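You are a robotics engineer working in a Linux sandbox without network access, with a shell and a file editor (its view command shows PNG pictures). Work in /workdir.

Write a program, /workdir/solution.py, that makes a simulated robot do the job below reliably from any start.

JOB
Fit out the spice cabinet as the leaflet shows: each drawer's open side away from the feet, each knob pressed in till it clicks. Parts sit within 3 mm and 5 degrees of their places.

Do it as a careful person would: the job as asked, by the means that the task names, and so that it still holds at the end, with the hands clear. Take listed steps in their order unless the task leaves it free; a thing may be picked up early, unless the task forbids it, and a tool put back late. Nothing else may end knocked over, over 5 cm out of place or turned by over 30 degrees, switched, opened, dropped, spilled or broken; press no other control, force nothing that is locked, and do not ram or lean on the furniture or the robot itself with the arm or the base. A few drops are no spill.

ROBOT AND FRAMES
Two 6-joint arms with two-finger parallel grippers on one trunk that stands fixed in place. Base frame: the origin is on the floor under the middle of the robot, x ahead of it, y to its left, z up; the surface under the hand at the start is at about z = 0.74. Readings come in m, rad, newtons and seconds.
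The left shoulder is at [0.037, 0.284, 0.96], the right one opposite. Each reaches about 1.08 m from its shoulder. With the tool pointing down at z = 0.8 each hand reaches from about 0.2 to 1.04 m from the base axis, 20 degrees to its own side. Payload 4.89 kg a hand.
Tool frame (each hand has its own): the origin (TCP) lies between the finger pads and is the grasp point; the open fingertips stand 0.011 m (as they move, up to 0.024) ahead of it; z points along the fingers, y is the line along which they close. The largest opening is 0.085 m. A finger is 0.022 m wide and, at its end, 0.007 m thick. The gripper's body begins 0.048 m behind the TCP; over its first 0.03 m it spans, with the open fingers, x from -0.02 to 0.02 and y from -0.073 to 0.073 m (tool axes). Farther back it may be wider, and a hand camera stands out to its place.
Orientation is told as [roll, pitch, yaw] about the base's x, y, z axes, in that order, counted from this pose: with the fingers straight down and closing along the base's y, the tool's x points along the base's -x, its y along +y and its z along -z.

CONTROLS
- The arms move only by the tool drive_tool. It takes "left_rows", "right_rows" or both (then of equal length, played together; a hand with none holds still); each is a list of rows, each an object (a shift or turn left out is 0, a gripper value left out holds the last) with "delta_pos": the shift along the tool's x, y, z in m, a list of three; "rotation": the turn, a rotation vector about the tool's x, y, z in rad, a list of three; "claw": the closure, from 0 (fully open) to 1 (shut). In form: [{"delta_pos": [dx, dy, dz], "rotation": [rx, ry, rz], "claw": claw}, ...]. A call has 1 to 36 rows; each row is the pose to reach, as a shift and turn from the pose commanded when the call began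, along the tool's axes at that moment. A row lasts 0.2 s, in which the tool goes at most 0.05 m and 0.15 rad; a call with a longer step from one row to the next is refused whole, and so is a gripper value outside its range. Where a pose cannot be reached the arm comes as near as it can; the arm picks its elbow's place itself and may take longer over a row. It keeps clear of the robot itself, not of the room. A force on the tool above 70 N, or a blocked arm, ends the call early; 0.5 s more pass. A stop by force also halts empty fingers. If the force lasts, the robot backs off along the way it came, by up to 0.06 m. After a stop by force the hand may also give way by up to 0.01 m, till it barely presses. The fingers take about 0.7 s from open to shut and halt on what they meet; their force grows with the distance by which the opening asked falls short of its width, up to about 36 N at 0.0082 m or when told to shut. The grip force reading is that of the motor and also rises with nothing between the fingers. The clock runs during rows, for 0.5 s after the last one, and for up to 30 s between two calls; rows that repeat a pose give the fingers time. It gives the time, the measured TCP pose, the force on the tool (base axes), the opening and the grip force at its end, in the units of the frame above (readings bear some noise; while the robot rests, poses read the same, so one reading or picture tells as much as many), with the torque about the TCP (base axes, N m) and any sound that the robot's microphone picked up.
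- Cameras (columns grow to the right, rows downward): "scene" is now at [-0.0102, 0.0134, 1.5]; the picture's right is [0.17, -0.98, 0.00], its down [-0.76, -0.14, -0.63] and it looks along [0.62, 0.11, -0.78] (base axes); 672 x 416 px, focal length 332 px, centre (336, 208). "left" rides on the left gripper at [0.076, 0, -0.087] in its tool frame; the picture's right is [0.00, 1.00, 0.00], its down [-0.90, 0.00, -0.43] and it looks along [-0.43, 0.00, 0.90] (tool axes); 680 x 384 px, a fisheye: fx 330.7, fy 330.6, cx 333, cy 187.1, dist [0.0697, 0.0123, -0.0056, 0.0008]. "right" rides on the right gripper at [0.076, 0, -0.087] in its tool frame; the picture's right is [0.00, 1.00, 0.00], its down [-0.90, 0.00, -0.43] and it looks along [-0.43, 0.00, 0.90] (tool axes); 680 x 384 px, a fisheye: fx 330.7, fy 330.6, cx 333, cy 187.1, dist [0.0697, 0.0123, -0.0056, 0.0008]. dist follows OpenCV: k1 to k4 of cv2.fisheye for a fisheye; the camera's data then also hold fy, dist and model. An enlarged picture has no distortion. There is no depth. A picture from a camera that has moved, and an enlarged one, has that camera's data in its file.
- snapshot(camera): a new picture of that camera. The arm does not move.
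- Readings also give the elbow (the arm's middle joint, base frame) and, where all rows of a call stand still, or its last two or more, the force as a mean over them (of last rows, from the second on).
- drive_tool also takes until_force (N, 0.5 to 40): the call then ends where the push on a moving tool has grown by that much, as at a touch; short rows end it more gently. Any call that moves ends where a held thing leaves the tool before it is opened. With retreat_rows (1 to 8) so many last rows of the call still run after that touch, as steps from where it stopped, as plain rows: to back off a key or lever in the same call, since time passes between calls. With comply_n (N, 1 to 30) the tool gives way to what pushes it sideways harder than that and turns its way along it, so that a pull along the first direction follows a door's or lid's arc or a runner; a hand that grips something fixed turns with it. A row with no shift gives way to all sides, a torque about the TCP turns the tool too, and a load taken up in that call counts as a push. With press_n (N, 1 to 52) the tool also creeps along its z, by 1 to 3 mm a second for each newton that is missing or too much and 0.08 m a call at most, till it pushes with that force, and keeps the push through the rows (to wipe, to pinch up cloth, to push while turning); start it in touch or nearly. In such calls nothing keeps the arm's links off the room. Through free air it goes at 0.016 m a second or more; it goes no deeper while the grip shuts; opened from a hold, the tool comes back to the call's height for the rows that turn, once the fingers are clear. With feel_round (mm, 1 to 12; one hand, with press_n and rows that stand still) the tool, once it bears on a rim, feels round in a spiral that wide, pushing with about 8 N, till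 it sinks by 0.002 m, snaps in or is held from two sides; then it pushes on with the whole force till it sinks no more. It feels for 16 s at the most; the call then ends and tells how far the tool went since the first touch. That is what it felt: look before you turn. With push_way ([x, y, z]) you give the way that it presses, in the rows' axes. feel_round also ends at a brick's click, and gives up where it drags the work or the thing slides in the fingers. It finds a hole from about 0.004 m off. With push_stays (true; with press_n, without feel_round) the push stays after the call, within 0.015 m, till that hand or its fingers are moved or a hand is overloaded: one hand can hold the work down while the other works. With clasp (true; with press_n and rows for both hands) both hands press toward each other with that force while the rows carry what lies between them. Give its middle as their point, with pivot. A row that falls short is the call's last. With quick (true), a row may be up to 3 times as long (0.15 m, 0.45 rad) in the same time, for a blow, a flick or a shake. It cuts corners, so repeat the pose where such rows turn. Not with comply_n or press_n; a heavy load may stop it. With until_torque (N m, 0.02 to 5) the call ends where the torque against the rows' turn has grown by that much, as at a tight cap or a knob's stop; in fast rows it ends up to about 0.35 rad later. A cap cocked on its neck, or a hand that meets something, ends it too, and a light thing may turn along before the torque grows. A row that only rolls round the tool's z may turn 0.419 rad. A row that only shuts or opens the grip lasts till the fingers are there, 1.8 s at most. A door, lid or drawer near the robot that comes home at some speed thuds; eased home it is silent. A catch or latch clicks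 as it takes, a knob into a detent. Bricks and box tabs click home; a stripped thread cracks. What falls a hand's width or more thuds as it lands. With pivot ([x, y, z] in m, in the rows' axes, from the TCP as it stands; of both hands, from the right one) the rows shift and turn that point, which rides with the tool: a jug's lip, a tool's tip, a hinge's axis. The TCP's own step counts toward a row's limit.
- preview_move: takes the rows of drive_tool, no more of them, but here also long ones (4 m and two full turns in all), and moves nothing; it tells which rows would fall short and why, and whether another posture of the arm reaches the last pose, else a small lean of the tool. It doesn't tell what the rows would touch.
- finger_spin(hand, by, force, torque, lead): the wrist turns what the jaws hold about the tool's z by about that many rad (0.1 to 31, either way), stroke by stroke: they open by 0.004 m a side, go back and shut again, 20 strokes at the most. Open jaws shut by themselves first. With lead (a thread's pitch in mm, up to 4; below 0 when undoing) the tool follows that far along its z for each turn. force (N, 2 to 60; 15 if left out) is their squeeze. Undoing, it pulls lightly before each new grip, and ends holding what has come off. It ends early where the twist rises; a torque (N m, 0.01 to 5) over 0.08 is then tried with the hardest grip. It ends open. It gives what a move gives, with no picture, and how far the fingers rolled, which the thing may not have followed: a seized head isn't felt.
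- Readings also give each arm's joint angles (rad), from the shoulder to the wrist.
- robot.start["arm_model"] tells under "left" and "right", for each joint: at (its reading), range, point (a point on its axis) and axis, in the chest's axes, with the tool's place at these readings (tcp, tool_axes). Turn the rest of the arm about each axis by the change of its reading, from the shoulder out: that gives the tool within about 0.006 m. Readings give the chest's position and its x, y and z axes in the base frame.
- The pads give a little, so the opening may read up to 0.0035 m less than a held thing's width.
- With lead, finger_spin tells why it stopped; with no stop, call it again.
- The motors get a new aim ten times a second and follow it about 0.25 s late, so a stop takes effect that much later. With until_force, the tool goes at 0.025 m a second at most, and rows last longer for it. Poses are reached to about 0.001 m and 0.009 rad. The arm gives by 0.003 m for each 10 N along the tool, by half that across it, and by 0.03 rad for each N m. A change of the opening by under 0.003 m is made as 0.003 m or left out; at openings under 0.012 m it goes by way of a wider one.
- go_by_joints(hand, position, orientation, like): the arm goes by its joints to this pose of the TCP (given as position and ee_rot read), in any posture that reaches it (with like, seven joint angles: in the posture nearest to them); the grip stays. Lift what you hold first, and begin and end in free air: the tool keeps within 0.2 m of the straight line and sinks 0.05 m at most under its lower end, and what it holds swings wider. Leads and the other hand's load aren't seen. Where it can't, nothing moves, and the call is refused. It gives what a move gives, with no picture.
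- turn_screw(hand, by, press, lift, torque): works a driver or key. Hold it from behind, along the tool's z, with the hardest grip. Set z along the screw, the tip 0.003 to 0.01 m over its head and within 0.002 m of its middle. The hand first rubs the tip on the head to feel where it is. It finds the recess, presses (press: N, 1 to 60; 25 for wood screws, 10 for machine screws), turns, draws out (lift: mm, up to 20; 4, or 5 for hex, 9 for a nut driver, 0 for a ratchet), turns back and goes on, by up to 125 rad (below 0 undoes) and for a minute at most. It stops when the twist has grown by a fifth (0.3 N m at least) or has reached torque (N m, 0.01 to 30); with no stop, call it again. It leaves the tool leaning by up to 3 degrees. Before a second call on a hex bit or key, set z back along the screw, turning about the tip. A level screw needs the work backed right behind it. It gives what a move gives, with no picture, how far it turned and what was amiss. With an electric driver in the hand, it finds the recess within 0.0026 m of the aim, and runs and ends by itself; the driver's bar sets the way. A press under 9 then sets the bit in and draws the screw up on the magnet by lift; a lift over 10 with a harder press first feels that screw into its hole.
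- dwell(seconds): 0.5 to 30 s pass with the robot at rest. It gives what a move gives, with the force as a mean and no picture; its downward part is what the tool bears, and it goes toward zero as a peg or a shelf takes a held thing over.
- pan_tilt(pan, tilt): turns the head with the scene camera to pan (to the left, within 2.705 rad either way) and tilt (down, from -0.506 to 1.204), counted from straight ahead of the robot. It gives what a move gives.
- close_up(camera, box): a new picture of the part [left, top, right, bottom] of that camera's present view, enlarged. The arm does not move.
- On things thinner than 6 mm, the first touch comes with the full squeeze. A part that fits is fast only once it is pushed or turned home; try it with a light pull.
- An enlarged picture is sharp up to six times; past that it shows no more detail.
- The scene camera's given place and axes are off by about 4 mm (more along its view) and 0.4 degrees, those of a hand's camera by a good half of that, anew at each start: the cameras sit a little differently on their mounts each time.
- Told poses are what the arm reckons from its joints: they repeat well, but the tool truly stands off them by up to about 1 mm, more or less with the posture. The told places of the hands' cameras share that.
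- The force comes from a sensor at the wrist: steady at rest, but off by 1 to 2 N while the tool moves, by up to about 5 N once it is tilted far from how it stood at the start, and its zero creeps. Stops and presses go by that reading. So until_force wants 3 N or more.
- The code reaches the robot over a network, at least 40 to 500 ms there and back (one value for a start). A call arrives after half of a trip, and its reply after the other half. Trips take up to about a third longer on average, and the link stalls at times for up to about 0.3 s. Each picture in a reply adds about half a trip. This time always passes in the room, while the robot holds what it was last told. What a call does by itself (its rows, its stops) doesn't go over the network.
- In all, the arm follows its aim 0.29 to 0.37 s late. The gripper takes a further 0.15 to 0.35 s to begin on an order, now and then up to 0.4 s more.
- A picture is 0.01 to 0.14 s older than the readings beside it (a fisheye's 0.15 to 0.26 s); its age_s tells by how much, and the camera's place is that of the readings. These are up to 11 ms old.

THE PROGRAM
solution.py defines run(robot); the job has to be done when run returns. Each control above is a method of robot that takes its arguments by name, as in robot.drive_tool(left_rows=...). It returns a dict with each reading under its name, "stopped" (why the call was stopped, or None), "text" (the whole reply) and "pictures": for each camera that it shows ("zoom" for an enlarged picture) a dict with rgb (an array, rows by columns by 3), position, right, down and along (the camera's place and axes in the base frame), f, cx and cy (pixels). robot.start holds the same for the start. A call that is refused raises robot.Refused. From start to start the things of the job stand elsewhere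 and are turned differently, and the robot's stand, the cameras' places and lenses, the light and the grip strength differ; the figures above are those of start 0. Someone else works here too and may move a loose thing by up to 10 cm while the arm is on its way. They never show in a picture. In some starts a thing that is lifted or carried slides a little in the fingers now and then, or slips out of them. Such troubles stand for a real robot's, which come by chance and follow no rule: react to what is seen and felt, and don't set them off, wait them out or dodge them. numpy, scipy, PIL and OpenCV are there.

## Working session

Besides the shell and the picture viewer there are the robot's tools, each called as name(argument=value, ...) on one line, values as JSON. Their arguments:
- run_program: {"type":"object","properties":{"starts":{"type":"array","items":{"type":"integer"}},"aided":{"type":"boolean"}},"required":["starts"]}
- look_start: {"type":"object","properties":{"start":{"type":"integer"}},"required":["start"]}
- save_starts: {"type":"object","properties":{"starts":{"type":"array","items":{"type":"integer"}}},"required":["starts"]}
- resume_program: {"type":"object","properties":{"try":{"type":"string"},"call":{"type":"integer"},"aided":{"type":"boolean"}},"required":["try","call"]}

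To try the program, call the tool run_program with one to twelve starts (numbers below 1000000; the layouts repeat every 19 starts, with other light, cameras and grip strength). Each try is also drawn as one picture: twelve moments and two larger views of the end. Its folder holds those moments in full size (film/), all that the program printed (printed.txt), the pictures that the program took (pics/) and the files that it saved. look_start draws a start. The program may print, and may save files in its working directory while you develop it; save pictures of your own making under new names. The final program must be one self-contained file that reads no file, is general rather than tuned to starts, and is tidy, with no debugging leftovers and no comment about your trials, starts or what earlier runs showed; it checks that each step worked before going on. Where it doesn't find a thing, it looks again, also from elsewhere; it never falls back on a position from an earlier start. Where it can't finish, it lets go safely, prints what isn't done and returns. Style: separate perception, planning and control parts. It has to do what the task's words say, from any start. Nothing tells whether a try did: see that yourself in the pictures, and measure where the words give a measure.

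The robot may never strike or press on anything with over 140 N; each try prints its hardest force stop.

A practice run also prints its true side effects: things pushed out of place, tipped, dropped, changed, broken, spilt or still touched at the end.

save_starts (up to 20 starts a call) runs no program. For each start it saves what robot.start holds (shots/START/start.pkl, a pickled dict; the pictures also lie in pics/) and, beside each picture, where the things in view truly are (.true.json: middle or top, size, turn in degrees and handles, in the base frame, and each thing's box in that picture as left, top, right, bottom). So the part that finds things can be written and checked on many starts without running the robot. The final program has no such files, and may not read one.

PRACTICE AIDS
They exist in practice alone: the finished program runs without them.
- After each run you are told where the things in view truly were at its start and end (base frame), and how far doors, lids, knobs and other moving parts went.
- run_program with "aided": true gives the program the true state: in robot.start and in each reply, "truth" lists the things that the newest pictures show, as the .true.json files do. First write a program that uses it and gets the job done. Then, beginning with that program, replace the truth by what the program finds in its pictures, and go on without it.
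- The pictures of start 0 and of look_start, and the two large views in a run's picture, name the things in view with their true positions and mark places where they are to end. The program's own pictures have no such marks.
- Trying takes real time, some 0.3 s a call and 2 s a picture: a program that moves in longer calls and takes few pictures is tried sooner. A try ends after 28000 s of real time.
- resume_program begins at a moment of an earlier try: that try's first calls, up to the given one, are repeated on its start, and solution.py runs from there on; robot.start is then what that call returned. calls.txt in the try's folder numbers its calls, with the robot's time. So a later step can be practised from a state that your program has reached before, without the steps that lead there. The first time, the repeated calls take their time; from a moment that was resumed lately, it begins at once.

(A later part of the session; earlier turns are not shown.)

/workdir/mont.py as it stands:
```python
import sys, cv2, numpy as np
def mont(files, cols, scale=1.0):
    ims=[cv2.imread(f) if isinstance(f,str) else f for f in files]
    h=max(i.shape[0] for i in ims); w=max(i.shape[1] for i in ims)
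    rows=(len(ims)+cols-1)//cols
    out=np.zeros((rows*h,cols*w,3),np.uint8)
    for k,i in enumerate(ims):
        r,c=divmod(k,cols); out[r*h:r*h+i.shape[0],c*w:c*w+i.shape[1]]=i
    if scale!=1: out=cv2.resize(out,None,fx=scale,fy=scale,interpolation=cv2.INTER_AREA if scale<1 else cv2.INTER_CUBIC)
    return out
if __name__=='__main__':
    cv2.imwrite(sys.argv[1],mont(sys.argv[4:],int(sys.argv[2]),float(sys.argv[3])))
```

```bash
cd /workdir; cat src/f_planning.py src/g_control.py
```

```text
# ---- Keeping clear --------------------------------------------------------------------

FAR = 0.04
MARGIN = 1.5 * MM
STEEPEST = 62 * DEG
TRUNK = Thing(None, np.eye(4), np.array([box((-200, 200), (-520, 520), (0, 1020))]))


def room_left(centres, radii, things):
    """Least distance of each set of spheres from the things; the ground may come three times as near."""
    radii = np.broadcast_to(radii, centres.shape[:2])
    least = np.minimum(FAR, 3 * (centres[..., 2] - radii - TABLE_HEIGHT))
    for thing in things:
        corners = apply(thing.frame, box_corners(np.array([thing.boxes.min((0, 1)), thing.boxes.max((0, 1))])))
        near = centres[..., 2] - radii < corners[:, 2].max() + FAR
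        for axis in (1, 0):
            near &= np.abs(centres[..., axis] - corners[:, axis].mean()) - radii < np.ptp(corners[:, axis]) / 2 + FAR
        distance = (thing.distance(centres[near]) - radii[near]) * (3 if thing.shape is MAT else 1)
        least[near] = np.minimum(least[near], distance)
    return least.min(1)


def clearance(linkage, tools, gap, things, load=None):
    """How far the hand, the arm and a load (a thing in the tool's frame) keep from the things."""
    angles, joints = linkage.solve(tools)
    spheres = hand_spheres(gap)
    between = np.array([(0.4, 0.6, 0, 0), (0.2, 0.8, 0, 0), (0, 1, 0, 0), (0, 0.5, 0.5, 0), (0, 0, 1, 0), (0, 0, 0, 1)])
    points, radii = spheres[:, :3], spheres[:, 3] + 2 * MM * (1 - spheres[:, 4])
    if load is not None:
        surface = apply(load.frame, np.r_[load.shape.corners, load.shape.points[::3]])
        points, radii = np.r_[points, surface], np.r_[radii, np.zeros(len(surface))]
    least = room_left(np.concatenate([apply(tools, points), between @ joints], axis=1),
                      np.r_[radii, np.full(len(between), 0.072)], things + [TRUNK])
    return np.where(linkage.slack(angles) > 0.04, least, -1.0)


def awkwardness(linkage, tools):
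    """A cost that grows as a posture nears the arm's limits."""
    return np.maximum(0, 0.35 - linkage.slack(linkage.solve(tools)[0])) * 4


def low_ways(start, goal, back):
    """Lists of stops that keep a load near the mat, and back from the table's edge, till it has to rise."""
    for least_x, share, rise, over in itertools.product((back, 0), np.arange(0.9, 0.1, -0.1), (0, 0.025), (0, 0.016)):
        first, last = shift(z=rise) @ start, shift(z=over) @ goal
        x, y = (start + share * (goal - start))[:2, 3]
        foot, top = (pose((max(x, least_x), y, end[2, 3]), goal[:3, :3]) for end in (first, last))
        yield [start, first, foot, top, last, goal]


def detours(start, goal):
    """Lists of stops from start to goal: the straight way first, then ever higher and wider ones."""
    def at(position, end):
        return pose(position, end[:3, :3])

    yield [start, goal]
    top = max(start[2, 3], goal[2, 3])
    for rise in (0, 0.012, 0.025, 0.05, 0.08, 0.12, 0.17, 0.25):
        first, last = (shift(z=top + rise - end[2, 3]) @ end for end in (start, goal))
        yield [start, first, last, goal]
        middle = (first[:3, 3] + last[:3, 3]) / 2
        for turning_point in (last[:3, 3], first[:3, 3], middle - (0.07, 0, 0), middle - (0.15, 0, 0)):
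            yield [start, first, at(turning_point, start), at(turning_point, goal), last, goal]
    for _ in range(60):
        first, last = (pose(RANDOM.uniform((-0.08, -0.05, 0), (0.03, 0.05, 0.15))) @ end @ shift(z=-RANDOM.uniform(0, 0.05))
                       for end in (start, goal))
        turning_point = (first[:3, 3] + last[:3, 3]) / 2 + RANDOM.uniform((-0.2, -0.2, 0), (0.1, 0.2, 0.15))
        yield [start, first, at(turning_point, start), at(turning_point, goal), last, goal]


def plan_route(linkage, start, goal, gap, things, load=None):
    """Poses along the lowest clear way from start to goal, or None."""
    ends = clearance(linkage, np.array([start, goal]), gap, things, load)
    ways = detours(start, goal)
    if load is not None and goal[2, 3] > start[2, 3] + 0.03:
        back = next(thing.frame[0, 3] for thing in things if thing.shape is CARCASS)
        ways = itertools.chain((stops for stops in low_ways(start, goal, back)
                                if clearance(linkage, np.array(stops[2:4]), gap, things, load).min() > 0.012), ways)
    best, best_shortfall = None, 4 * MM
    for stops in ways:
        legs = [(first, last) for first, last in zip(stops, stops[1:]) if max(difference(first, last)) > 1e-6]
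        if not legs:
            return [goal]
        dense = np.concatenate([linkage.line(first, last, 0.01, 0.06) for first, last in legs])
        away = [np.linalg.norm(dense[:, :3, 3] - end[:3, 3], axis=1) for end in (start, goal)]
        wanted = np.minimum(0.016 if load is None else 0.013,
                            np.minimum(ends[0] + 0.3 * away[0], max(ends[1], 0) + 0.3 * away[1]) - MM)
        shortfall = (wanted - clearance(linkage, dense, gap, things, load)).max()
        if shortfall < best_shortfall:
            best, best_shortfall = legs, shortfall
        if shortfall <= 0:
            break
    if best is None:
        return None
    stride = 0.045 if load is None else 0.03
    return [tool for first, last in best for tool in linkage.line(first, last, stride)]


def plan_look(linkage, start, target, distance, things, toward=UP, spin=None):
    """Tool pose that aims the hand's camera at a point from about the given direction, or None."""
    tools, costs = [], []
    for lean, bearing in [(0, 0)] + list(itertools.product((0.25, 0.5), np.arange(0, 2 * np.pi, np.pi / 3))):
        for farther, angle in itertools.product((0, 0.05), np.arange(-np.pi, np.pi, np.pi / 12)):
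            camera = (frame_along(target, toward) @ turn(lean * np.cos(bearing), lean * np.sin(bearing))
                      @ shift(z=distance + farther) @ turn(z=angle - np.pi / 2) @ POINTING_DOWN)
            tools.append(camera @ inverse(CAMERA_ON_TOOL))
            costs.append(8 * lean + 20 * farther + (0 if spin is None else 3 * abs(np.angle(np.exp(1j * (angle - spin))))))
    tools = np.array(tools)
    turning = Rotation.from_matrix(tools[:, :3, :3] @ start[:3, :3].T).magnitude()
    costs = costs + 0.4 * turning + awkwardness(linkage, tools) - 2 * -tools[:, 2, 2]
    usable = (clearance(linkage, tools, FULL_OPENING, things) > 0.02) & (-tools[:, 2, 2] > np.cos(STEEPEST))
    return tools[usable][np.argmin(costs[usable])] if usable.any() else None


def plan_press(linkage, start, point, things):
    """Upright tool pose that puts the shut fingertips on a point."""
    tools = np.array([pose(point + fingertip(0) * UP) @ turn(z=spin * DEG) @ POINTING_DOWN for spin in range(0, 360, 45)])
    turning = Rotation.from_matrix(tools[:, :3, :3] @ start[:3, :3].T).magnitude()
    cramped = clearance(linkage, shift(z=5 * MM) @ tools, 0, things) < MARGIN
    return tools[np.argmin(turning + 3 * awkwardness(linkage, tools) + 100 * cramped)]


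# ---- Grips and transfers --------------------------------------------------------------

RUN_UP = 35 * MM


class Grips:
    """Ways to pinch a part where it has one width: poses of the tool in the part's frame."""

    def __init__(self, shape, width, pinches, beyond, offsets=(0,), through=None):
        """Each pinch is a point, a closing axis and a cost. The fingertips reach `beyond` that point:
        along the fingers, or with their leading corner along the axis `through` a board."""
        self.width = width * MM
        self.opening = min(FULL_OPENING, self.width + (7 if shape is KNOB else 11) * MM)
        frames, costs = [], []
        for (point, axis, cost), side, angle, offset in itertools.product(pinches, (1, -1), range(0, 360, 15), offsets):
            axes = turn(*swing(np.eye(3)[1], side * unit(axis))) @ turn(y=angle * DEG)
            across, _, along = (0, 0, 0) if through is None else through @ axes[:3, :3]
            corner = np.array([10.5 * np.sign(across * along) * min(1, 3 * abs(across)), 0, 0]) * MM
            reach = beyond * MM * (axes[:3, 2] if through is None else np.sign(along) * through)
            frames.append(pose(np.array(point) * MM + reach) @ axes @ pose(-corner)
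                          @ shift(offset * MM, 0, -fingertip(self.width)))
            costs.append(cost + 0.05 * abs(offset))
        spheres = hand_spheres(self.width)
        if shape is KNOB:
            spheres = spheres[spheres[:, 4] == 0]
        room = box_distance(apply(np.array(frames), spheres[:, :3]), shape.boxes) - spheres[:, 3]
        fits = (room > np.where(spheres[:, 4], -0.5 * MM, 3 * MM)).all(1)
        self.frames, self.costs = np.array(frames)[fits], np.array(costs)[fits]


def grips_for(shape):
    x, y, z = np.eye(3)
    if shape is KNOB:
        axes = [(np.sin(spin), np.cos(spin), 0) for spin in np.arange(0, np.pi, np.pi / 12)]
        grips = [Grips(shape, 21, [((0, 0, KNOB.GRIP_HEIGHT / MM), axis, 0) for axis in axes], 5.5, (-4.5, 0, 4.5))]
        section = np.array([(0, side * radius, height) for radius, height in KNOB.PROFILE / MM for side in (-1, 1)])
        for slant in (25, 45, 65, 90):
            axis = np.cos(slant * DEG) * y + np.sin(slant * DEG) * z
            reach = section @ axis
            middle = (section[reach.argmin()] + section[reach.argmax()]) / 2 * (1, slant < 90, 1)
            grips.append(Grips(shape, np.ptp(reach), [(middle * mirror, axis * mirror, 3) for mirror in (1, (1, -1, 1))],
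                               5.5, (-3, 0, 3)))
        return grips
    if shape in SHELVES:
        return [Grips(shape, 10, [((0, along, high), x, abs(along) / 15 + 2 * (abs(high) > 17))
                                  for along in (0, -25, 25, -50, 50, -75, 75) for high in (-17, 17, -27, 27)], 14),
                Grips(shape, 70, [((0, along, 0), z, 3 + abs(along) / 50) for along in (0, -40, 40, -75, 75)], 4, through=x)]
    if shape is PARTITION:
        return [Grips(shape, 6, [((0, 0, -20), y, 0), ((0, 0, 20), y, 0), ((-12, 0, 0), y, 2), ((12, 0, 0), y, 2)], 12),
                Grips(shape, 51.2, [((0, 0, high), x, 3) for high in (-24, 0, 24)], 2.3, through=y),
                Grips(shape, 70, [((along, 0, 0), z, 4) for along in (-15, 0, 15)], 2.3, through=y)]
    half = shape.boxes[1][1, 1] / MM
    ends = (0, 12 - half, half - 12)
    grips = [Grips(shape, 50.8, [((0, along, -4.5), x, 0.05 * abs(along)) for along in ends], 8.5),
             Grips(shape, 50.8, [((0, along, -4.5), x, 4 + 0.05 * abs(along)) for along in ends], 3),
             Grips(shape, 44.8, [((0, along, -74.5), x, 2 + 0.05 * abs(along)) for along in ends], 10),
             Grips(shape, 77, [((10, along, -38.5), z, 5) for along in ends], 10)]
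    if shape is SMALL_DRAWER:
        grips += [Grips(shape, 2 * half + 3.6, [((ahead, 0, -4.5), y, 0.3 + 0.04 * abs(ahead)) for ahead in (0, -13, 13)], 8.5),
                  Grips(shape, 2 * half, [((0, 0, -38), y, 2)], 8)]
    return grips


GRIPS = {shape: grips_for(shape) for shape in KIT}

# Turns that leave a part looking the same, and the heights over its seat at which it may be let go.
LIKENESSES = {shape: [np.eye(4)] for shape in DRAWERS}
LIKENESSES.update({shape: [np.eye(4), turn(x=np.pi)] for shape in SHELVES})
LIKENESSES[PARTITION] = [np.eye(4), turn(x=np.pi), turn(y=np.pi), turn(z=np.pi)]
LIKENESSES[KNOB] = [turn(z=spin * DEG) for spin in range(0, 360, 15)]
RELEASES = {shape: np.array((0, 1.5, 3) if shape is KNOB else (0, 8, 17, 23, 30, 37, 44)) * MM for shape in KIT}


class Transfer:
    """How to bring a part to a goal: the tool's pose in the part's frame, and the height of the release."""

    def __init__(self, cost, grips, grip, goal, release):
        self.cost, self.grip, self.goal, self.release = cost, grip, goal, release
        self.width, self.opening = grips.width, grips.opening


def posture_costs(linkage, tools):
    """Cost of working at each pose; infinite where the arm can't, or the hand would lie too flat."""
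    lean = np.arccos(np.clip(-tools[:, 2, 2], -1, 1))
    usable = lean < STEEPEST
    costs = np.full(len(tools), np.inf)
    if usable.any():
        costs[usable] = (lean[usable] / 0.8) ** 2 + awkwardness(linkage, tools[usable])
    return costs


def crowding_costs(linkage, tools, grips, things):
    """Cost of the room round the hand as it comes in, grips and leaves at each pose."""
    costs = np.full(len(tools), np.inf)
    room = np.full(len(tools), FAR)
    for back, gap in ((0, grips.opening), (0, grips.width), (0.5 * RUN_UP, grips.opening), (RUN_UP, grips.opening)):
        clear = room > MARGIN
        if clear.any():
            room[clear] = np.minimum(room[clear], clearance(linkage, tools[clear] @ shift(z=-back), gap, things))
    clear = room > MARGIN
    costs[clear] = 0.3 * np.maximum(0, 5 - room[clear] / MM)
    return costs


def plan_transfer(linkage, part, goals, releases, things, held=None):
    """The easiest way to take a part and set it at one of the goals, or None; `held` keeps a transfer's grip."""
    best = None
    for grips in GRIPS[part.shape] if held is None else [held]:
        frames, costs = (grips.frames, grips.costs) if held is None else (held.grip[None], np.zeros(1))
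        if held is None:
            costs = costs + posture_costs(linkage, part.frame @ frames)
        tools = np.array(goals)[None] @ frames[:, None]
        setting = posture_costs(linkage, tools.reshape(-1, 4, 4)).reshape(tools.shape[:2])
        hopeful = np.flatnonzero(costs + setting.min(1) < (np.inf if best is None else best.cost))
        if held is None and len(hopeful):
            costs[hopeful] += crowding_costs(linkage, part.frame @ frames[hopeful], grips, things)
        totals = (costs[:, None] + setting).ravel()
        order = np.argsort(totals)[:min(np.isfinite(totals).sum(), 600)]
        for batch in np.array_split(order, 1 + len(order) // 60):
            for release in releases:
                batch = batch[totals[batch] + 50 * release < (np.inf if best is None else best.cost)]
                if len(batch):
                    full = totals[batch] + 50 * release + crowding_costs(
                        linkage, shift(z=release) @ tools.reshape(-1, 4, 4)[batch], grips, things)
                    if full.min() < (np.inf if best is None else best.cost):
                        grip, goal = divmod(batch[full.argmin()], len(goals))
                        best = Transfer(full.min(), grips, frames[grip], goals[goal], release)
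    return best


def plan_fitting(linkage, part, seat, things, held=None):
    """The easiest way to bring a part straight to its seat, or None."""
    goals = [seat @ likeness for likeness in LIKENESSES[part.shape]]
    return plan_transfer(linkage, part, goals, RELEASES[part.shape], things, held)


def free_spots(part, scene, count):
    """Roomy points on the mat where a part can be put down, not far from where it is."""
    grid = np.array([(x, y, 0) for x in np.arange(-0.14, 0.141, 0.02) for y in np.arange(-0.38, 0.381, 0.02)])
    mats = [thing for thing in scene.fixtures if thing.shape is MAT]
    points = apply(mats[0].frame if mats else scene.carcass.frame @ shift(z=-CARCASS_DEPTH), grid)
    room = np.min([thing.distance(points + 0.02 * UP) for thing in scene.screens(part)]
                  + [(np.abs(MAT.corners[0, :2]) - np.abs(grid[:, :2])).min(1) + 0.02], axis=0)
    merits = np.minimum(room, part.shape.radius + 0.07) - 0.05 * np.linalg.norm(points - part.middle, axis=1)
    spots = []
    for index in np.argsort(-merits):
        if len(spots) < count and all(np.linalg.norm(points[index] - spot) > 0.07 for spot in spots):
            spots.append(points[index])
    return spots


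def plan_staging(linkage, part, scene, useful, held=None):
    """A way to put a part down on the mat so that it passes the test `useful`, or None."""
    shape, things = part.shape, scene.things(part)
    for spot, rest in itertools.product(free_spots(part, scene, 3), RESTS[shape]):
        goals = []
        for spin, likeness in itertools.product(range(0, 360, 45), LIKENESSES[shape][:1 if shape is KNOB else 4]):
            frame = pose(spot) @ turn(z=spin * DEG) @ rest @ likeness @ pose(-shape.middle)
            frame = rested(shape, frame[None], spot[2], spot[2])[0]
            if room_left(apply(frame[None], shape.points) + 3 * MM * UP, 0, scene.screens(part))[0] > 8 * MM:
                goals.append(frame)
        while goals:
            transfer = plan_transfer(linkage, part, goals, np.array([0, 2 * MM]), things, held)
            if transfer is None:
                break
            if useful(Thing(shape, transfer.goal)):
                return transfer
            goals = [goal for goal in goals if not same_pose(shape, goal, transfer.goal, MM)]
    return None


# ======================================================================================
# Control
# ======================================================================================

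class Mishap(Exception):
    """A step did not work out."""


class Arm:
    """One arm with its hand and camera; its poses are shifted to agree with the other arm's."""

    ROWS = 18
    STEP, STEP_ANGLE = 1.15 * MM, 0.009
    SPIRAL = [np.array([(1, 0, 0), (0, 1, 0), (-1, 0, 0), (0, -1, 0)])[side % 4]
              for side in range(13) for _ in range(side // 2 + 1)]

    def __init__(self, robot, hand):
        self.robot, self.hand = robot, hand
        self.linkage = Linkage(hand, robot.start)
        self.mount = Mount()
        self.offset = np.eye(4)
        self.reply = robot.start
        self.load, self.transfer, self.clicked = None, None, False

    @property
    def tool(self):
        axes = Rotation.from_euler("xyz", self.reply[self.hand + "_ee_rot"]).as_matrix() @ POINTING_DOWN[:3, :3]
        return self.offset @ pose(self.reply[self.hand + "_position"], axes)

    @property
    def gap(self):
        return self.reply[self.hand + "_finger_gap"]

    @property
    def force(self):
        return np.array(self.reply.get(self.hand + "_mean force", self.reply[self.hand + "_ft_force"]))

    @property
    def held(self):
        """The load, which is known in the tool's frame, as a thing in the room."""
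        return Thing(self.load.shape, self.tool @ self.load.frame)

    def drive(self, tools, gap=None, **options):
        """Play one row for each pose; return whether the arm got through without a stop."""
        for first in range(0, len(tools), self.ROWS):
            rows, previous = [], np.eye(4)
            for step in inverse(self.tool) @ np.array(tools[first:first + self.ROWS]):
                far, wide = difference(previous, step)
                count = int(max(far / 0.048, wide / 0.145)) + 1
                between = inverse(previous) @ step
                for share in np.arange(1, count + 1) / count:
                    row = previous @ pose(share * between[:3, 3]) @ turn(*share * rotation_vector(between))
                    rows.append({"delta_pos": row[:3, 3].tolist(), "rotation": rotation_vector(row).tolist()})
                previous = step
            if gap is not None:
                rows[0]["claw"] = float(np.interp(gap, (0, 0.009, 0.0343, 0.0593, FULL_OPENING), (1, 0.9, 0.6, 0.3, 0)))
            self.reply = self.robot.drive_tool(**{self.hand + "_rows": rows[:36]}, **options)
            self.clicked |= "heard: snap" in self.reply["text"]
            if self.load is not None and ("left the tool" in self.reply["text"] or self.gap < 0.5 * self.transfer.width):
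                raise Mishap(f"the {self.load.shape.name} has slipped")
            if self.reply["stopped"]:
                return False
        return True

    def travel(self, goal, things, gap=None):
        """Go to a pose by a clear way."""
        route = plan_route(self.linkage, self.tool, goal, self.gap if gap is None else gap, things, self.load)
        if route is None:
            raise Mishap(f"the {self.hand} arm has no clear way")
        if not self.drive(route, gap):
            raise Mishap(f"the {self.hand} arm was stopped: {self.reply['stopped']}")
        far, wide = difference(self.tool, goal)
        if far > 6 * MM or wide > 3 * DEG:
            raise Mishap(f"the {self.hand} arm fell short")

    def nudge(self, offset=(0, 0, 0), twist=(0, 0, 0)):
        """Move a little from the pose last commanded, and stand still long enough to feel the force."""
        return self.drive([nudged(self.tool, np.r_[offset, twist])] * 3)

    def settle(self, goal, point=(0, 0, 0)):
        """Bring a point of the tool's frame as near to its place at a pose as the arm's steps allow."""
        for _ in range(4):
            twist = rotation_vector(goal @ inverse(self.tool))
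            twist[np.abs(twist) < 0.6 * self.STEP_ANGLE] = 0
            offset = apply(goal, point) - apply(nudged(self.tool, np.r_[0, 0, 0, twist]), point)
            offset[np.abs(offset) < 0.57 * self.STEP] = 0
            if not (twist.any() or offset.any()) or not self.nudge(offset, twist):
                break

    def glide(self, goal, force=None):
        """Go straight to a pose, slowly and only till a touch if a force is given; return whether it got there."""
        if force is None:
            return self.drive(self.linkage.line(self.tool, goal, 0.015))
        return self.drive(self.linkage.line(self.tool, goal, 4 * MM), until_force=force)

    def set_gap(self, gap):
        self.drive([self.tool], gap)

    def let_go(self):
        """Open the fingers a little and draw them back."""
        self.load = None
        self.set_gap(max(self.transfer.opening, min(FULL_OPENING, self.gap + 6 * MM)))
        self.glide(self.tool @ shift(z=-RUN_UP))

    def lower(self):
        """Take whatever may be between the fingers straight down till it touches, and let go."""
        self.load = None
        if self.gap > 2 * MM:
            self.glide(shift(z=MAT_LEVEL - self.tool[2, 3]) @ self.tool, force=4)
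            self.let_go()

    def feel_in(self, depth):
        """Lower a held part by a length, rubbing it round where it bears on a rim; say if it went in."""
        self.nudge()
        unloaded, spiral, lowered, leaning, steps = self.force, iter(self.SPIRAL), 0.0, False, np.zeros(3)
        while True:
            push = self.force - unloaded
            bearing = push[2] > 1.5 + 0.4 * np.hypot(*push[:2])
            guided = np.sign(push) * (np.abs(push) > (3 if steps[:2].any() else 1.4)) * (1, 1, 0)
            if bearing and leaning:
                rubs = (rub for rub in spiral if rub @ push > -3.5)
                steps = guided if guided.any() and not steps[:2].any() else next(rubs, None)
                if steps is None:
                    return False
            elif lowered >= depth and not bearing:
                return True
            else:
                steps = guided - UP
                lowered += self.STEP
            leaning = bearing
            if not self.nudge(steps * self.STEP):
                return False

    def picture(self, target, width):
        """An enlarged picture that shows a field of the given width round a point."""
        lens = self.robot.start["pictures"][self.hand]
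        local = apply(inverse(self.tool @ CAMERA_ON_TOOL), target)
        aside = np.arctan2(np.hypot(*local[:2]), local[2])
        centre = (lens["cx"], lens["cy"]) + unit(local[:2]) * lens["f"] * aside * (1 + lens["dist"][0] * aside ** 2)
        half = np.clip(lens["f"] * np.arctan(width / 2 / np.linalg.norm(local)), 45, 185)
        size = np.array(lens["rgb"].shape[1::-1])
        centre = np.clip(centre, half, size - half)
        reply = self.robot.close_up(camera=self.hand, box=[int(round(v)) for v in (*centre - half, *centre + half)])
        view = View(reply["pictures"]["zoom"], self.mount, inverse(self.offset) @ self.tool, self.gap)
        view.correction = self.offset
        return view

    def look(self, target, distance, width, things, toward=UP, spin=None):
        """Go where the camera sees a point from a distance, and take a picture."""
        goal = plan_look(self.linkage, self.tool, target, distance, things, toward, spin)
        if goal is None:
            raise Mishap(f"the {self.hand} camera can't get there")
        self.travel(goal, things, gap=FULL_OPENING)
        return self.picture(target, width)

    @property
    def body(self):
        """The hand and the arm's links as things that may hide others."""
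        joints = apply(self.offset, self.linkage.solve(self.tool[None])[1][0])
        links = [Thing(None, frame_along(start, end - start),
                       np.array([box((-55, 55), (-55, 55), (-50, 50 + np.linalg.norm(end - start) / MM))]))
                 for start, end in zip(joints, joints[1:])]
        return links + [Thing(None, self.tool, np.r_[finger_boxes(self.gap), [box((-62, 100), (-45, 45), (-300, -78))]])]

    @property
    def rest(self):
        return shift(0.45, 0.62 * self.linkage.mirror[1, 1], 1.12) @ POINTING_DOWN


class Head:
    """The scene camera."""

    def __init__(self, robot):
        self.robot, self.mount = robot, Mount()
        self.view = View(robot.start["pictures"]["scene"], self.mount)

    def face(self, target):
        sight = target - self.view.eye
        self.robot.pan_tilt(pan=float(np.arctan2(sight[1], sight[0])),
                            tilt=float(min(1.2, np.arctan2(-sight[2], np.hypot(*sight[:2])))))
        self.view = View(self.robot.snapshot(camera="scene")["pictures"]["scene"], self.mount)
        return self.view

    def picture(self, target, width):
        """An enlarged picture that shows a field of the given width round a point."""
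        centre, depth = self.view.project(target)
        half = self.view.size / 2 * np.clip(self.view.focal * width / depth / self.view.size[0], 1 / 6, 1)
        centre = np.clip(centre, half, self.view.size - half)
        reply = self.robot.close_up(camera="scene", box=[int(round(v)) for v in (*centre - half, *centre + half)])
        return View(reply["pictures"]["zoom"], self.mount)
```

```bash
cd /workdir && cat src/h_job.py; cat lg.py
```

```text
# ======================================================================================
# The job
# ======================================================================================

class Job:
    """Looks over the table, then fits the parts one by one and checks each."""

    TRIES = 8
    HOVER = 15 * MM

    def __init__(self, robot):
        self.robot = robot
        self.arms = {hand: Arm(robot, hand) for hand in HANDS}
        self.head = Head(robot)
        self.scene, self.trouble_spot, self.tried = None, None, []
        self.unseen = [Thing(MAT, shift(0.6, 0, 0.85), np.array([box((-400, 400), (-700, 700), (-110, 0))]))]

    # ---- Getting about ----

    def obstacles(self, but=None):
        return self.unseen + (self.scene.things(but) if self.scene else [])

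    def park(self, arm):
        if difference(arm.tool, arm.rest)[0] > 0.02:
            arm.travel(arm.rest, self.obstacles())

    def use(self, arm):
        """The arm, once the other one is out of its way."""
        for other in self.arms.values():
            if other is not arm:
                self.park(other)
        return arm

    def arms_for(self, point):
        """Both arms, the one on the point's side of the carcass first."""
        hands = HANDS if point[1] > self.scene.carcass.frame[1, 3] else HANDS[::-1]
        return [self.arms[hand] for hand in hands]

    def look(self, arm, target, distance, width, toward=UP, spin=None):
        return self.use(arm).look(target, distance, width, self.obstacles(), toward, spin)

    def looks(self, target, distance, width, directions):
        """Pictures of a point from as many of the directions as a hand can get to."""
        views = []
        for toward in directions:
            for arm in self.arms_for(target):
                try:
                    views.append(self.look(arm, target, distance, width, toward))
                    break
                except Mishap as mishap:
                    print(mishap)
        return views

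    # ---- Looking ----

    def get_bearings(self):
        """Find the carcass and the things round it, and bring all three cameras into agreement on it."""
        for arm in self.arms.values():
            arm.glide(shift(z=max(0, 1.1 - arm.tool[2, 3])) @ arm.tool)
            self.park(arm)
        for x, y in ((0.6, 0), (0.6, 0.3), (0.6, -0.3), (0.85, 0)):
            self.head.face(np.array([x, y, MAT_LEVEL]))
            rough = find_carcass(self.head.picture(np.array([x, y, MAT_LEVEL]), 1.4))
            if rough is not None:
                break
        else:
            raise Mishap("the carcass is not in sight")
        self.scene = Scene(rough)
        self.head.face(rough[:3, 3])
        self.scene.fixtures = find_fixtures(self.scene.carcass, self.head.picture(rough[:3, 3] + [0.05, 0, 0], 1.05), [])
        seen_at = np.array([self.calibrate(arm, rough) for arm in self.arms.values()])
        carcass = pose(seen_at[:, :3, 3].mean(0)) @ turn(z=np.angle(np.exp(1j * np.array(
            [heading(frame) for frame in seen_at])).sum()))
        self.scene.carcass.frame = carcass
        for arm, frame in zip(self.arms.values(), seen_at):
            arm.offset = pose(carcass[:3, 3] - frame[:3, 3])
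            self.park(arm)
        near, wide = self.head.picture(carcass[:3, 3], 0.4), self.head.picture(carcass[:3, 3] + [0.05, 0, 0], 1.05)
        calibrate([near, wide], carcass, spreads(0.1, 0.02), spreads(5, 0.4))
        learn_grey(wide, carcass)
        views = self.overviews([(-0.09, 0.29), (0.19, 0.29), (0.2, 0.04), (-0.16, 0.04),
                                (-0.17, -0.1), (0.15, -0.29), (-0.12, -0.36)])
        self.scene.fixtures = find_fixtures(self.scene.carcass, wide, views) or self.scene.fixtures
        self.scene.update(views)
        self.scene.add_holders()
        self.unseen = []

    def calibrate(self, arm, rough):
        """Learn how an arm's camera sits from views of the carcass; return the carcass's pose as it sees it."""
        side, views = arm.linkage.mirror[1, 1], []
        for spin, lean, distance in ((-90, 0.45, 0.3), (0, 0.45, 0.34), (90, 0.45, 0.3), (150, 0, 0.24), (90, 0, 0.42)):
            toward = apply(turn(z=side * spin * DEG) @ turn(y=-lean), UP)
            views.append(self.look(arm, rough[:3, 3], distance, max(0.33, 1.1 * distance), toward, side * spin * DEG))
        frame = fit(CARCASS, rough, views[:1], spreads((10, 10, 2), (0.2, 0.2, 1)))
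        frame = calibrate(views, pose(frame[:3, 3]) @ turn(z=heading(frame)), spreads(10, (0.05, 0.05, 2)), spreads(3, 0.25))
        learn_grey(views[-1], frame)
        if support(CARCASS, frame, views) < 0.5:
            raise Mishap(f"the {arm.hand} camera does not make out the carcass")
        return frame

    def overviews(self, spots, toward=UP):
        """Pictures from high over some spots of the table, given from the carcass's middle."""
        return [view for x, y in spots
                for view in self.looks(apply(self.scene.carcass.frame, (x, y, -CARCASS_DEPTH)), 0.42, 0.5, [toward])]

    def check_carcass(self):
        """See whether the carcass has been shifted, and look for it anew if it is gone."""
        screens = [thing for arm in self.arms.values() for thing in arm.body + ([arm.held] if arm.load else [])]
        view = self.head.picture(self.scene.carcass.middle, 0.42)
        view.screens = screens
        if not self.scene.follow_carcass(view):
            frame = find_carcass(self.head.picture(self.scene.carcass.middle, 0.8))
            if frame is not None:
                self.scene.move_carcass(frame)
                self.scene.follow_carcass(view)

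    def search(self):
        """Look over the whole table again, from other places than before."""
        lean = unit(np.r_[RANDOM.uniform(-0.3, 0.3, 2), 1])
        spots = np.array([(-0.15, 0.36), (0.17, 0.36), (0.17, 0.08), (-0.2, 0.08),
                          (-0.2, -0.08), (0.17, -0.08), (0.17, -0.36), (-0.15, -0.36)])
        self.scene.update(self.overviews(spots + RANDOM.uniform(-0.04, 0.04, 2), lean))
        if self.scene.lacks(BOARDS):
            self.look_round(self.scene.carcass.middle + (0, RANDOM.uniform(-0.15, 0.15), 0))

    def look_round(self, point):
        """Look for what has gone from a point, or has fallen there."""
        point, first = np.r_[point[:2], MAT_LEVEL + 0.03], RANDOM.uniform(0, np.pi / 2)
        directions = [apply(turn(z=first + quarter * np.pi / 2) @ turn(y=0.3), UP) for quarter in range(4)]
        self.scene.update(self.looks(point, 0.36, 0.44, directions), point)

    def examine(self, part):
        """Look at a loose part from two sides or more; return what is truly there, or None."""
        across = part.frame[:3, 0] if abs(part.frame[2, 0]) < 0.7 else part.frame[:3, 1]
        across, size, place, views, thing = unit(across * [1, 1, 0]), part.shape.radius, part.middle, [], None
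        for lean in (0.5, 0.85):
            views += self.looks(place, 0.17 + size, 0.12 + 2 * size, [unit(UP + side * lean * across) for side in (1, -1)])
            self.scene.update(views, place)
            found = [thing for thing in self.scene.loose if thing.shape.colour == part.shape.colour
                     and np.linalg.norm(thing.middle - place) < 0.5 * size + 5 * MM]
            thing = min(found, key=lambda thing: np.linalg.norm(thing.middle - place), default=None)
            if thing is None or views and self.scene.refine(thing, views):
                break
        return thing if views else None

    def inspect(self, seat):
        """The part as it is seen in its seat, or None."""
        screens = self.scene.screens()
        for toward in (UP, unit([-0.3, 0.3, 1])):
            views = self.looks(seat.top, 0.2, 0.3, [toward])
            if views:
                part = Thing(seat.shape, fit(seat.shape, seat.frame, views, spreads((1, 1, 0.1), (0.2, 0.2, 0.5)), screens))
                part.belief = plausibility(part, views, screens)
                if part.belief > LIKELY:
                    return part
        return None

    # ---- Choosing ----

    def plan(self, part, seat, but=None):
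        """The arm and the transfer that bring a part straight to its seat, or None."""
        plans = []
        for arm in self.arms_for(part.middle):
            transfer = plan_fitting(arm.linkage, part, seat.frame, self.obstacles(but or part))
            if transfer is not None:
                plans.append((arm, transfer))
                if transfer.cost < 3:
                    break
        return min(plans, key=lambda plan: plan[1].cost, default=None)

    def choose(self, seat):
        """The loose part that looks easiest to fit at a seat, or None."""
        def effort(part):
            plan = self.plan(part, seat) if part.shape is seat.shape else None
            tries = sum(np.linalg.norm(place - part.middle) < 0.025 for place in self.tried)
            in_the_way = self.scene.carcass.grown(0.02).blocks(part.middle + 0.2 * UP, part.middle - 0.2 * UP)
            return (8 if plan is None else plan[1].cost) + 15 * (1 - part.belief) + 5 * tries - 12 * in_the_way

        kinds = SHELVES if seat.shape in SHELVES else (seat.shape,)
        return min((part for part in self.scene.loose if part.shape in kinds), key=effort, default=None)

    # ---- Handling ----

    def take(self, arm, part, transfer):
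        """Grip a loose part and lift it."""
        shape, others = part.shape, self.scene.screens(part)
        self.use(arm).travel(part.frame @ transfer.grip @ shift(z=-RUN_UP), self.obstacles(), gap=transfer.opening)
        arm.transfer, arm.clicked, self.trouble_spot = transfer, False, part.middle
        views = [arm.picture(part.middle, 0.03 + 2.4 * shape.radius)]
        part.frame = fit(shape, part.frame, views, spreads((1, 1, 0.5), 0.7), others)
        if support(shape, part.frame, views, others) < 0.45:
            raise Mishap(f"the {shape.name} is no longer where it was")
        grasp = part.frame @ transfer.grip
        arm.glide(grasp, force=8)
        if difference(arm.tool, grasp)[0] > 3 * MM:
            arm.glide(grasp @ shift(z=-RUN_UP))
            raise Mishap(f"the fingers met something on their way to the {shape.name}")
        arm.settle(grasp)
        off = inverse(arm.tool) @ grasp
        arm.set_gap(0)
        if not -4 * MM < arm.gap - transfer.width < 3 * MM:
            arm.let_go()
            raise Mishap(f"the fingers did not get hold of the {shape.name}")
        self.scene.loose.remove(part)
        arm.load = Thing(shape, shift(off[0, 3], 0, off[2, 3]) @ turn(y=rotation_vector(off)[1]) @ inverse(transfer.grip))
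        if not arm.glide(shift(z=30 * MM) @ arm.tool):
            raise Mishap(f"the {shape.name} did not come up: {arm.reply['stopped']}")

    def measure(self, arm, anchor):
        """Find where the load sits in the hand; return the correction that a thing near it gives for the hand's pose."""
        part, screens = arm.held, self.scene.screens(anchor)
        self.check_carcass()
        near = arm.picture(part.middle - self.HOVER * UP, 0.1 + 2 * part.shape.radius)
        far = self.head.picture(part.middle - self.HOVER * UP, 0.15 + 2 * part.shape.radius)
        far.screens = arm.body
        correction = align(near, anchor, screens + [part])
        align(far, anchor, screens + [part])
        tool = correction @ arm.tool
        part = in_hand(Thing(part.shape, tool @ arm.load.frame), [near, far], tool, self.scene.screens())
        if part.belief < 0.35:
            raise Mishap(f"the {part.shape.name} is not seen in the hand")
        if is_reversed(part, [far], self.scene.screens()):
            raise Mishap(f"the {part.shape.name} in the hand does not face as it should")
        arm.load.frame = inverse(tool) @ part.frame
        return correction

    def insert(self, arm, seat):
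        """Bring the held part over its seat, feel it in, lower it and let it go; return how high it then stands."""
        load, release, likeness = arm.load, arm.transfer.release, inverse(seat.frame) @ arm.transfer.goal
        foot = apply(seat.frame, load.shape.corners)[:, 2].min()
        depth = seat.anchor.frame[2, 3] - foot
        nose = apply(inverse(arm.transfer.goal), np.r_[seat.frame[:2, 3], foot])
        lead, entry, slack = np.array((3, 3.6, 3) if load.shape is KNOB else (7, 9, 12)) * MM

        def tool_at(height):
            return inverse(correction) @ shift(z=height) @ seat.frame @ likeness @ inverse(load.frame)

        def height():
            return arm.tool[2, 3] - tool_at(0)[2, 3]

        correction = np.eye(4)
        for _ in range(5):
            for _ in range(3):
                arm.travel(tool_at(depth + self.HOVER), self.obstacles())
                correction = self.measure(arm, seat.anchor)
                far, wide = difference(arm.tool, tool_at(depth + self.HOVER))
                if far < 3 * MM and wide < 2 * DEG:
                    break
            arm.glide(tool_at(depth + lead))
            arm.settle(tool_at(depth + lead), apply(load.frame, nose))
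            if arm.feel_in(lead + entry):
                arm.glide(shift(z=(release or -3 * MM) - height()) @ arm.tool, force=10)
                proud = height()
                if proud < release + slack:
                    arm.let_go()
                    return proud
            arm.glide(shift(z=depth + self.HOVER - height()) @ arm.tool)
        raise Mishap(f"the {load.shape.name} does not go in")

    def put_down(self, arm):
        """Set the held part down on the mat, at its transfer's goal."""
        goal, shape = arm.transfer.goal, arm.load.shape
        arm.travel(shift(z=25 * MM) @ goal @ inverse(arm.load.frame), self.obstacles())
        view = arm.picture(arm.held.middle, 0.03 + 2.4 * shape.radius)
        arm.load.frame = inverse(arm.tool) @ in_hand(arm.held, [view], arm.tool, []).frame
        arm.glide(shift(z=8 * MM) @ goal @ inverse(arm.load.frame))
        arm.glide(shift(z=arm.transfer.release or -2 * MM) @ goal @ inverse(arm.load.frame), force=4)
        self.scene.loose.append(arm.held)
        self.trouble_spot = arm.held.middle
        arm.let_go()

    def stage(self, part, seat):
        """Lay a part that can't be fitted from where it is so that it can, or else where there is more room."""
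        for useful, arm in itertools.product((lambda laid: self.plan(laid, seat, part) is not None, lambda laid: True),
                                             self.arms_for(part.middle)):
            transfer = plan_staging(arm.linkage, part, self.scene, useful)
            if transfer is not None:
                self.take(arm, part, transfer)
                return self.put_down(arm)
        raise Mishap(f"there is no way to take the {part.shape.name}")

    def press(self, arm, seat, proud, force):
        """Push a part home with the shut fingers; return how far its top then stands over where it should."""
        tool = plan_press(arm.linkage, arm.tool, seat.top, self.obstacles())
        arm.travel(shift(z=proud + 10 * MM) @ tool, self.obstacles() + [Thing(seat.shape, shift(z=proud) @ seat.frame)])
        arm.set_gap(0)
        arm.glide(shift(z=-12 * MM) @ tool, force=force)
        height = arm.tool[2, 3] - tool[2, 3]
        arm.glide(shift(z=RUN_UP) @ arm.tool)
        return height

    def finish(self, arm, seat, proud):
        """Press a part that stands in its seat home, and see that it is there."""
        shape, self.trouble_spot = seat.shape, seat.top
        for force in (35, 40) if shape is KNOB else (12, 25):
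            proud = self.press(arm, seat, max(proud, 0) + 3 * MM, force)
            if proud < 1 * MM and (arm.clicked or shape is not KNOB):
                break
        if proud < -5 * MM:
            raise Mishap(f"the {shape.name} is not in its seat")
        if proud > 1.5 * MM:
            self.scene.loose.append(Thing(shape, shift(z=proud) @ seat.frame))
            raise Mishap(f"the {shape.name} stands proud")
        seat.part = self.inspect(seat) or Thing(shape, seat.frame)
        self.scene.fitted.append(seat.part)

    # ---- Putting things right ----

    def unload(self, arm):
        """Put what a hand still holds down on a free spot, or else straight below."""
        load, self.trouble_spot, arm.load = arm.load, arm.held.middle, None
        arm.set_gap(0)
        if arm.gap > 0.5 * arm.transfer.width:
            arm.load = load
            transfer = plan_staging(arm.linkage, arm.held, self.scene, lambda laid: True, arm.transfer)
            if transfer is not None:
                arm.transfer = transfer
                return self.put_down(arm)
        arm.lower()

    def recover(self):
        """After a mishap: empty the hands and lift them."""
        for arm in self.arms.values():
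            if arm.load is not None:
                try:
                    self.unload(arm)
                except Mishap as mishap:
                    print(mishap)
                    if arm.load is not None:
                        self.trouble_spot = arm.held.middle
                        arm.lower()
            if arm.tool[2, 3] < 0.95:
                arm.glide(shift(z=0.96 - arm.tool[2, 3]) @ arm.tool)

    def take_stock(self, seat):
        """After a mishap: see whether the part has dropped into its seat, or else where it is."""
        self.check_carcass()
        known = any(np.linalg.norm(part.middle - seat.top) < 0.05 for part in self.scene.loose)
        if np.linalg.norm((self.trouble_spot - seat.top)[:2]) < 0.03 and not known and self.inspect(seat):
            self.finish(self.arms_for(seat.top)[0], seat, 5 * MM)
        else:
            self.look_round(self.trouble_spot)

    # ---- The work ----

    def attempt(self, seat):
        """Take one step toward filling a seat: look for a part, lay it better, or fit it."""
        part = self.choose(seat)
        if part is None:
            return self.search()
        self.tried.append(part.middle)
        self.trouble_spot, part.shape = part.middle, seat.shape
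        part = self.examine(part)
        if part is None:
            raise Mishap(f"the {seat.shape.name} is not where it was seen")
        if part.shape is seat.shape:
            plan = self.plan(part, seat)
            if plan is None:
                return self.stage(part, seat)
            arm, transfer = plan
            self.take(arm, part, transfer)
            self.finish(arm, seat, self.insert(arm, seat))

    def works(self, step, seat):
        """Take a step; if it goes wrong, make things safe and return False."""
        try:
            step(seat)
            return True
        except (Mishap, self.robot.Refused) as mishap:
            print(mishap)
            self.recover()
            return False

    def fill(self, seat):
        """Try some times to fit a part at a seat."""
        for _ in range(self.TRIES):
            self.trouble_spot = seat.top
            if seat.part is None and not self.works(self.attempt, seat):
                self.works(self.take_stock, seat)

    def steps(self):
        """The leaflet's steps, each a list of seats."""
        for places in (SHELF_PLACES, PARTITION_PLACES, DRAWER_PLACES):
            seats = [Seat(shape, self.scene.carcass, place) for shape, place in places]
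            yield seats
        yield [Seat(KNOB, seat.part, np.eye(4)) for seat in seats]

    def assemble(self):
        for seats in self.steps():
            for seat in seats + seats:
                self.fill(seat)
            if any(seat.part is None for seat in seats):
                return

    def run(self):
        try:
            self.get_bearings()
            self.assemble()
        except (Mishap, self.robot.Refused) as mishap:
            print(mishap)
            self.recover()
        for arm in self.arms.values():
            self.park(arm)
        fitted = [thing.shape for thing in self.scene.fitted] if self.scene else []
        missing = [f"{count - fitted.count(shape)} x {shape.name}" for shape, count in KIT.items() if fitted.count(shape) < count]
        print("Not fitted: " + ", ".join(missing) if missing else "The cabinet is fitted out.")


def run(robot):
    Job(robot).run()
from core import *
import pickle,time,sys
from mont import mont
NAMES={s.name:s for s in list(KIT)+[CARCASS,MAT,RACK,LEAFLET]}; NAMES['holder']=HOLDERS[PARTITION]; NAMES[None]=None
PAL=np.array([(0,0,0),(0,0,200),(0,160,220),(255,80,0),(255,255,255),(120,120,120),(60,0,60)],np.uint8)
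def things_of(l): return [Thing(NAMES[n],f,b) for n,f,b in l]
def view_of(d):
    m=Mount(); vars(m).update(d['mount'])
    v=View(dict(d['pic'],rgb=cv2.imdecode(d['pic']['rgb'],1)),m,d['tool'],d['gap']); v.correction=d['correction']; v.screens=things_of(d['screens']); v.hand=d['hand']; v.n=d['n']
    return v
def scene_of(d):
    S=Scene(d['carcass']); S.fixtures=things_of(d['fixtures']); S.loose=things_of(d['loose']); S.fitted=things_of(d['fitted']); return S
def log(run): return pickle.load(open(f'runs/{run}/log.pkl','rb'))
def entry(run,tag,n):
    e=[e for e in log(run) if e['tag']==tag and e['n']==n][0]
    return [view_of(v) for v in e['views']],things_of(e['things']),scene_of(e['scene']),e
def draw(v,things,img=None,col=(0,255,0)):
    img=v.rgb[:,:,::-1].copy() if img is None else img
    for t in things:
        if not len(t.shape.edges) and t.shape is not KNOB: continue
        p=apply(t.frame,t.shape.outline(apply(inverse(t.frame),v.eye))[0])
        px,d=v.project(p)
        for x,y in px[v.inside(px)&~v.hidden(p)]: img[int(y+.5),int(x+.5)]=col; img[min(int(y+1.5),len(img)-1),int(x+.5)]=col
    return img
def mm(v,n=1): return str(np.round(np.asarray(v)*1000,n).tolist()).replace(' ','')
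if __name__=='__main__':
    tiles=[]
    for spec in sys.argv[2:]:
        tag,n=spec.split(':'); V,T,S,e=entry(sys.argv[1],tag,int(n))
        for v in V:
            im=draw(v,T if T else S.loose+S.fitted); h,w=im.shape[:2]
            tiles.append(cv2.copyMakeBorder(im,0,max(0,680-h),0,max(0,680-w),0)[:680,:680])
    k=min(len(tiles),2 if len(tiles)<=4 else 3 if len(tiles)<=6 else 4)
    cv2.imwrite('tmp/v.png',mont(tiles,k,min(1,1360/680/k)))
```

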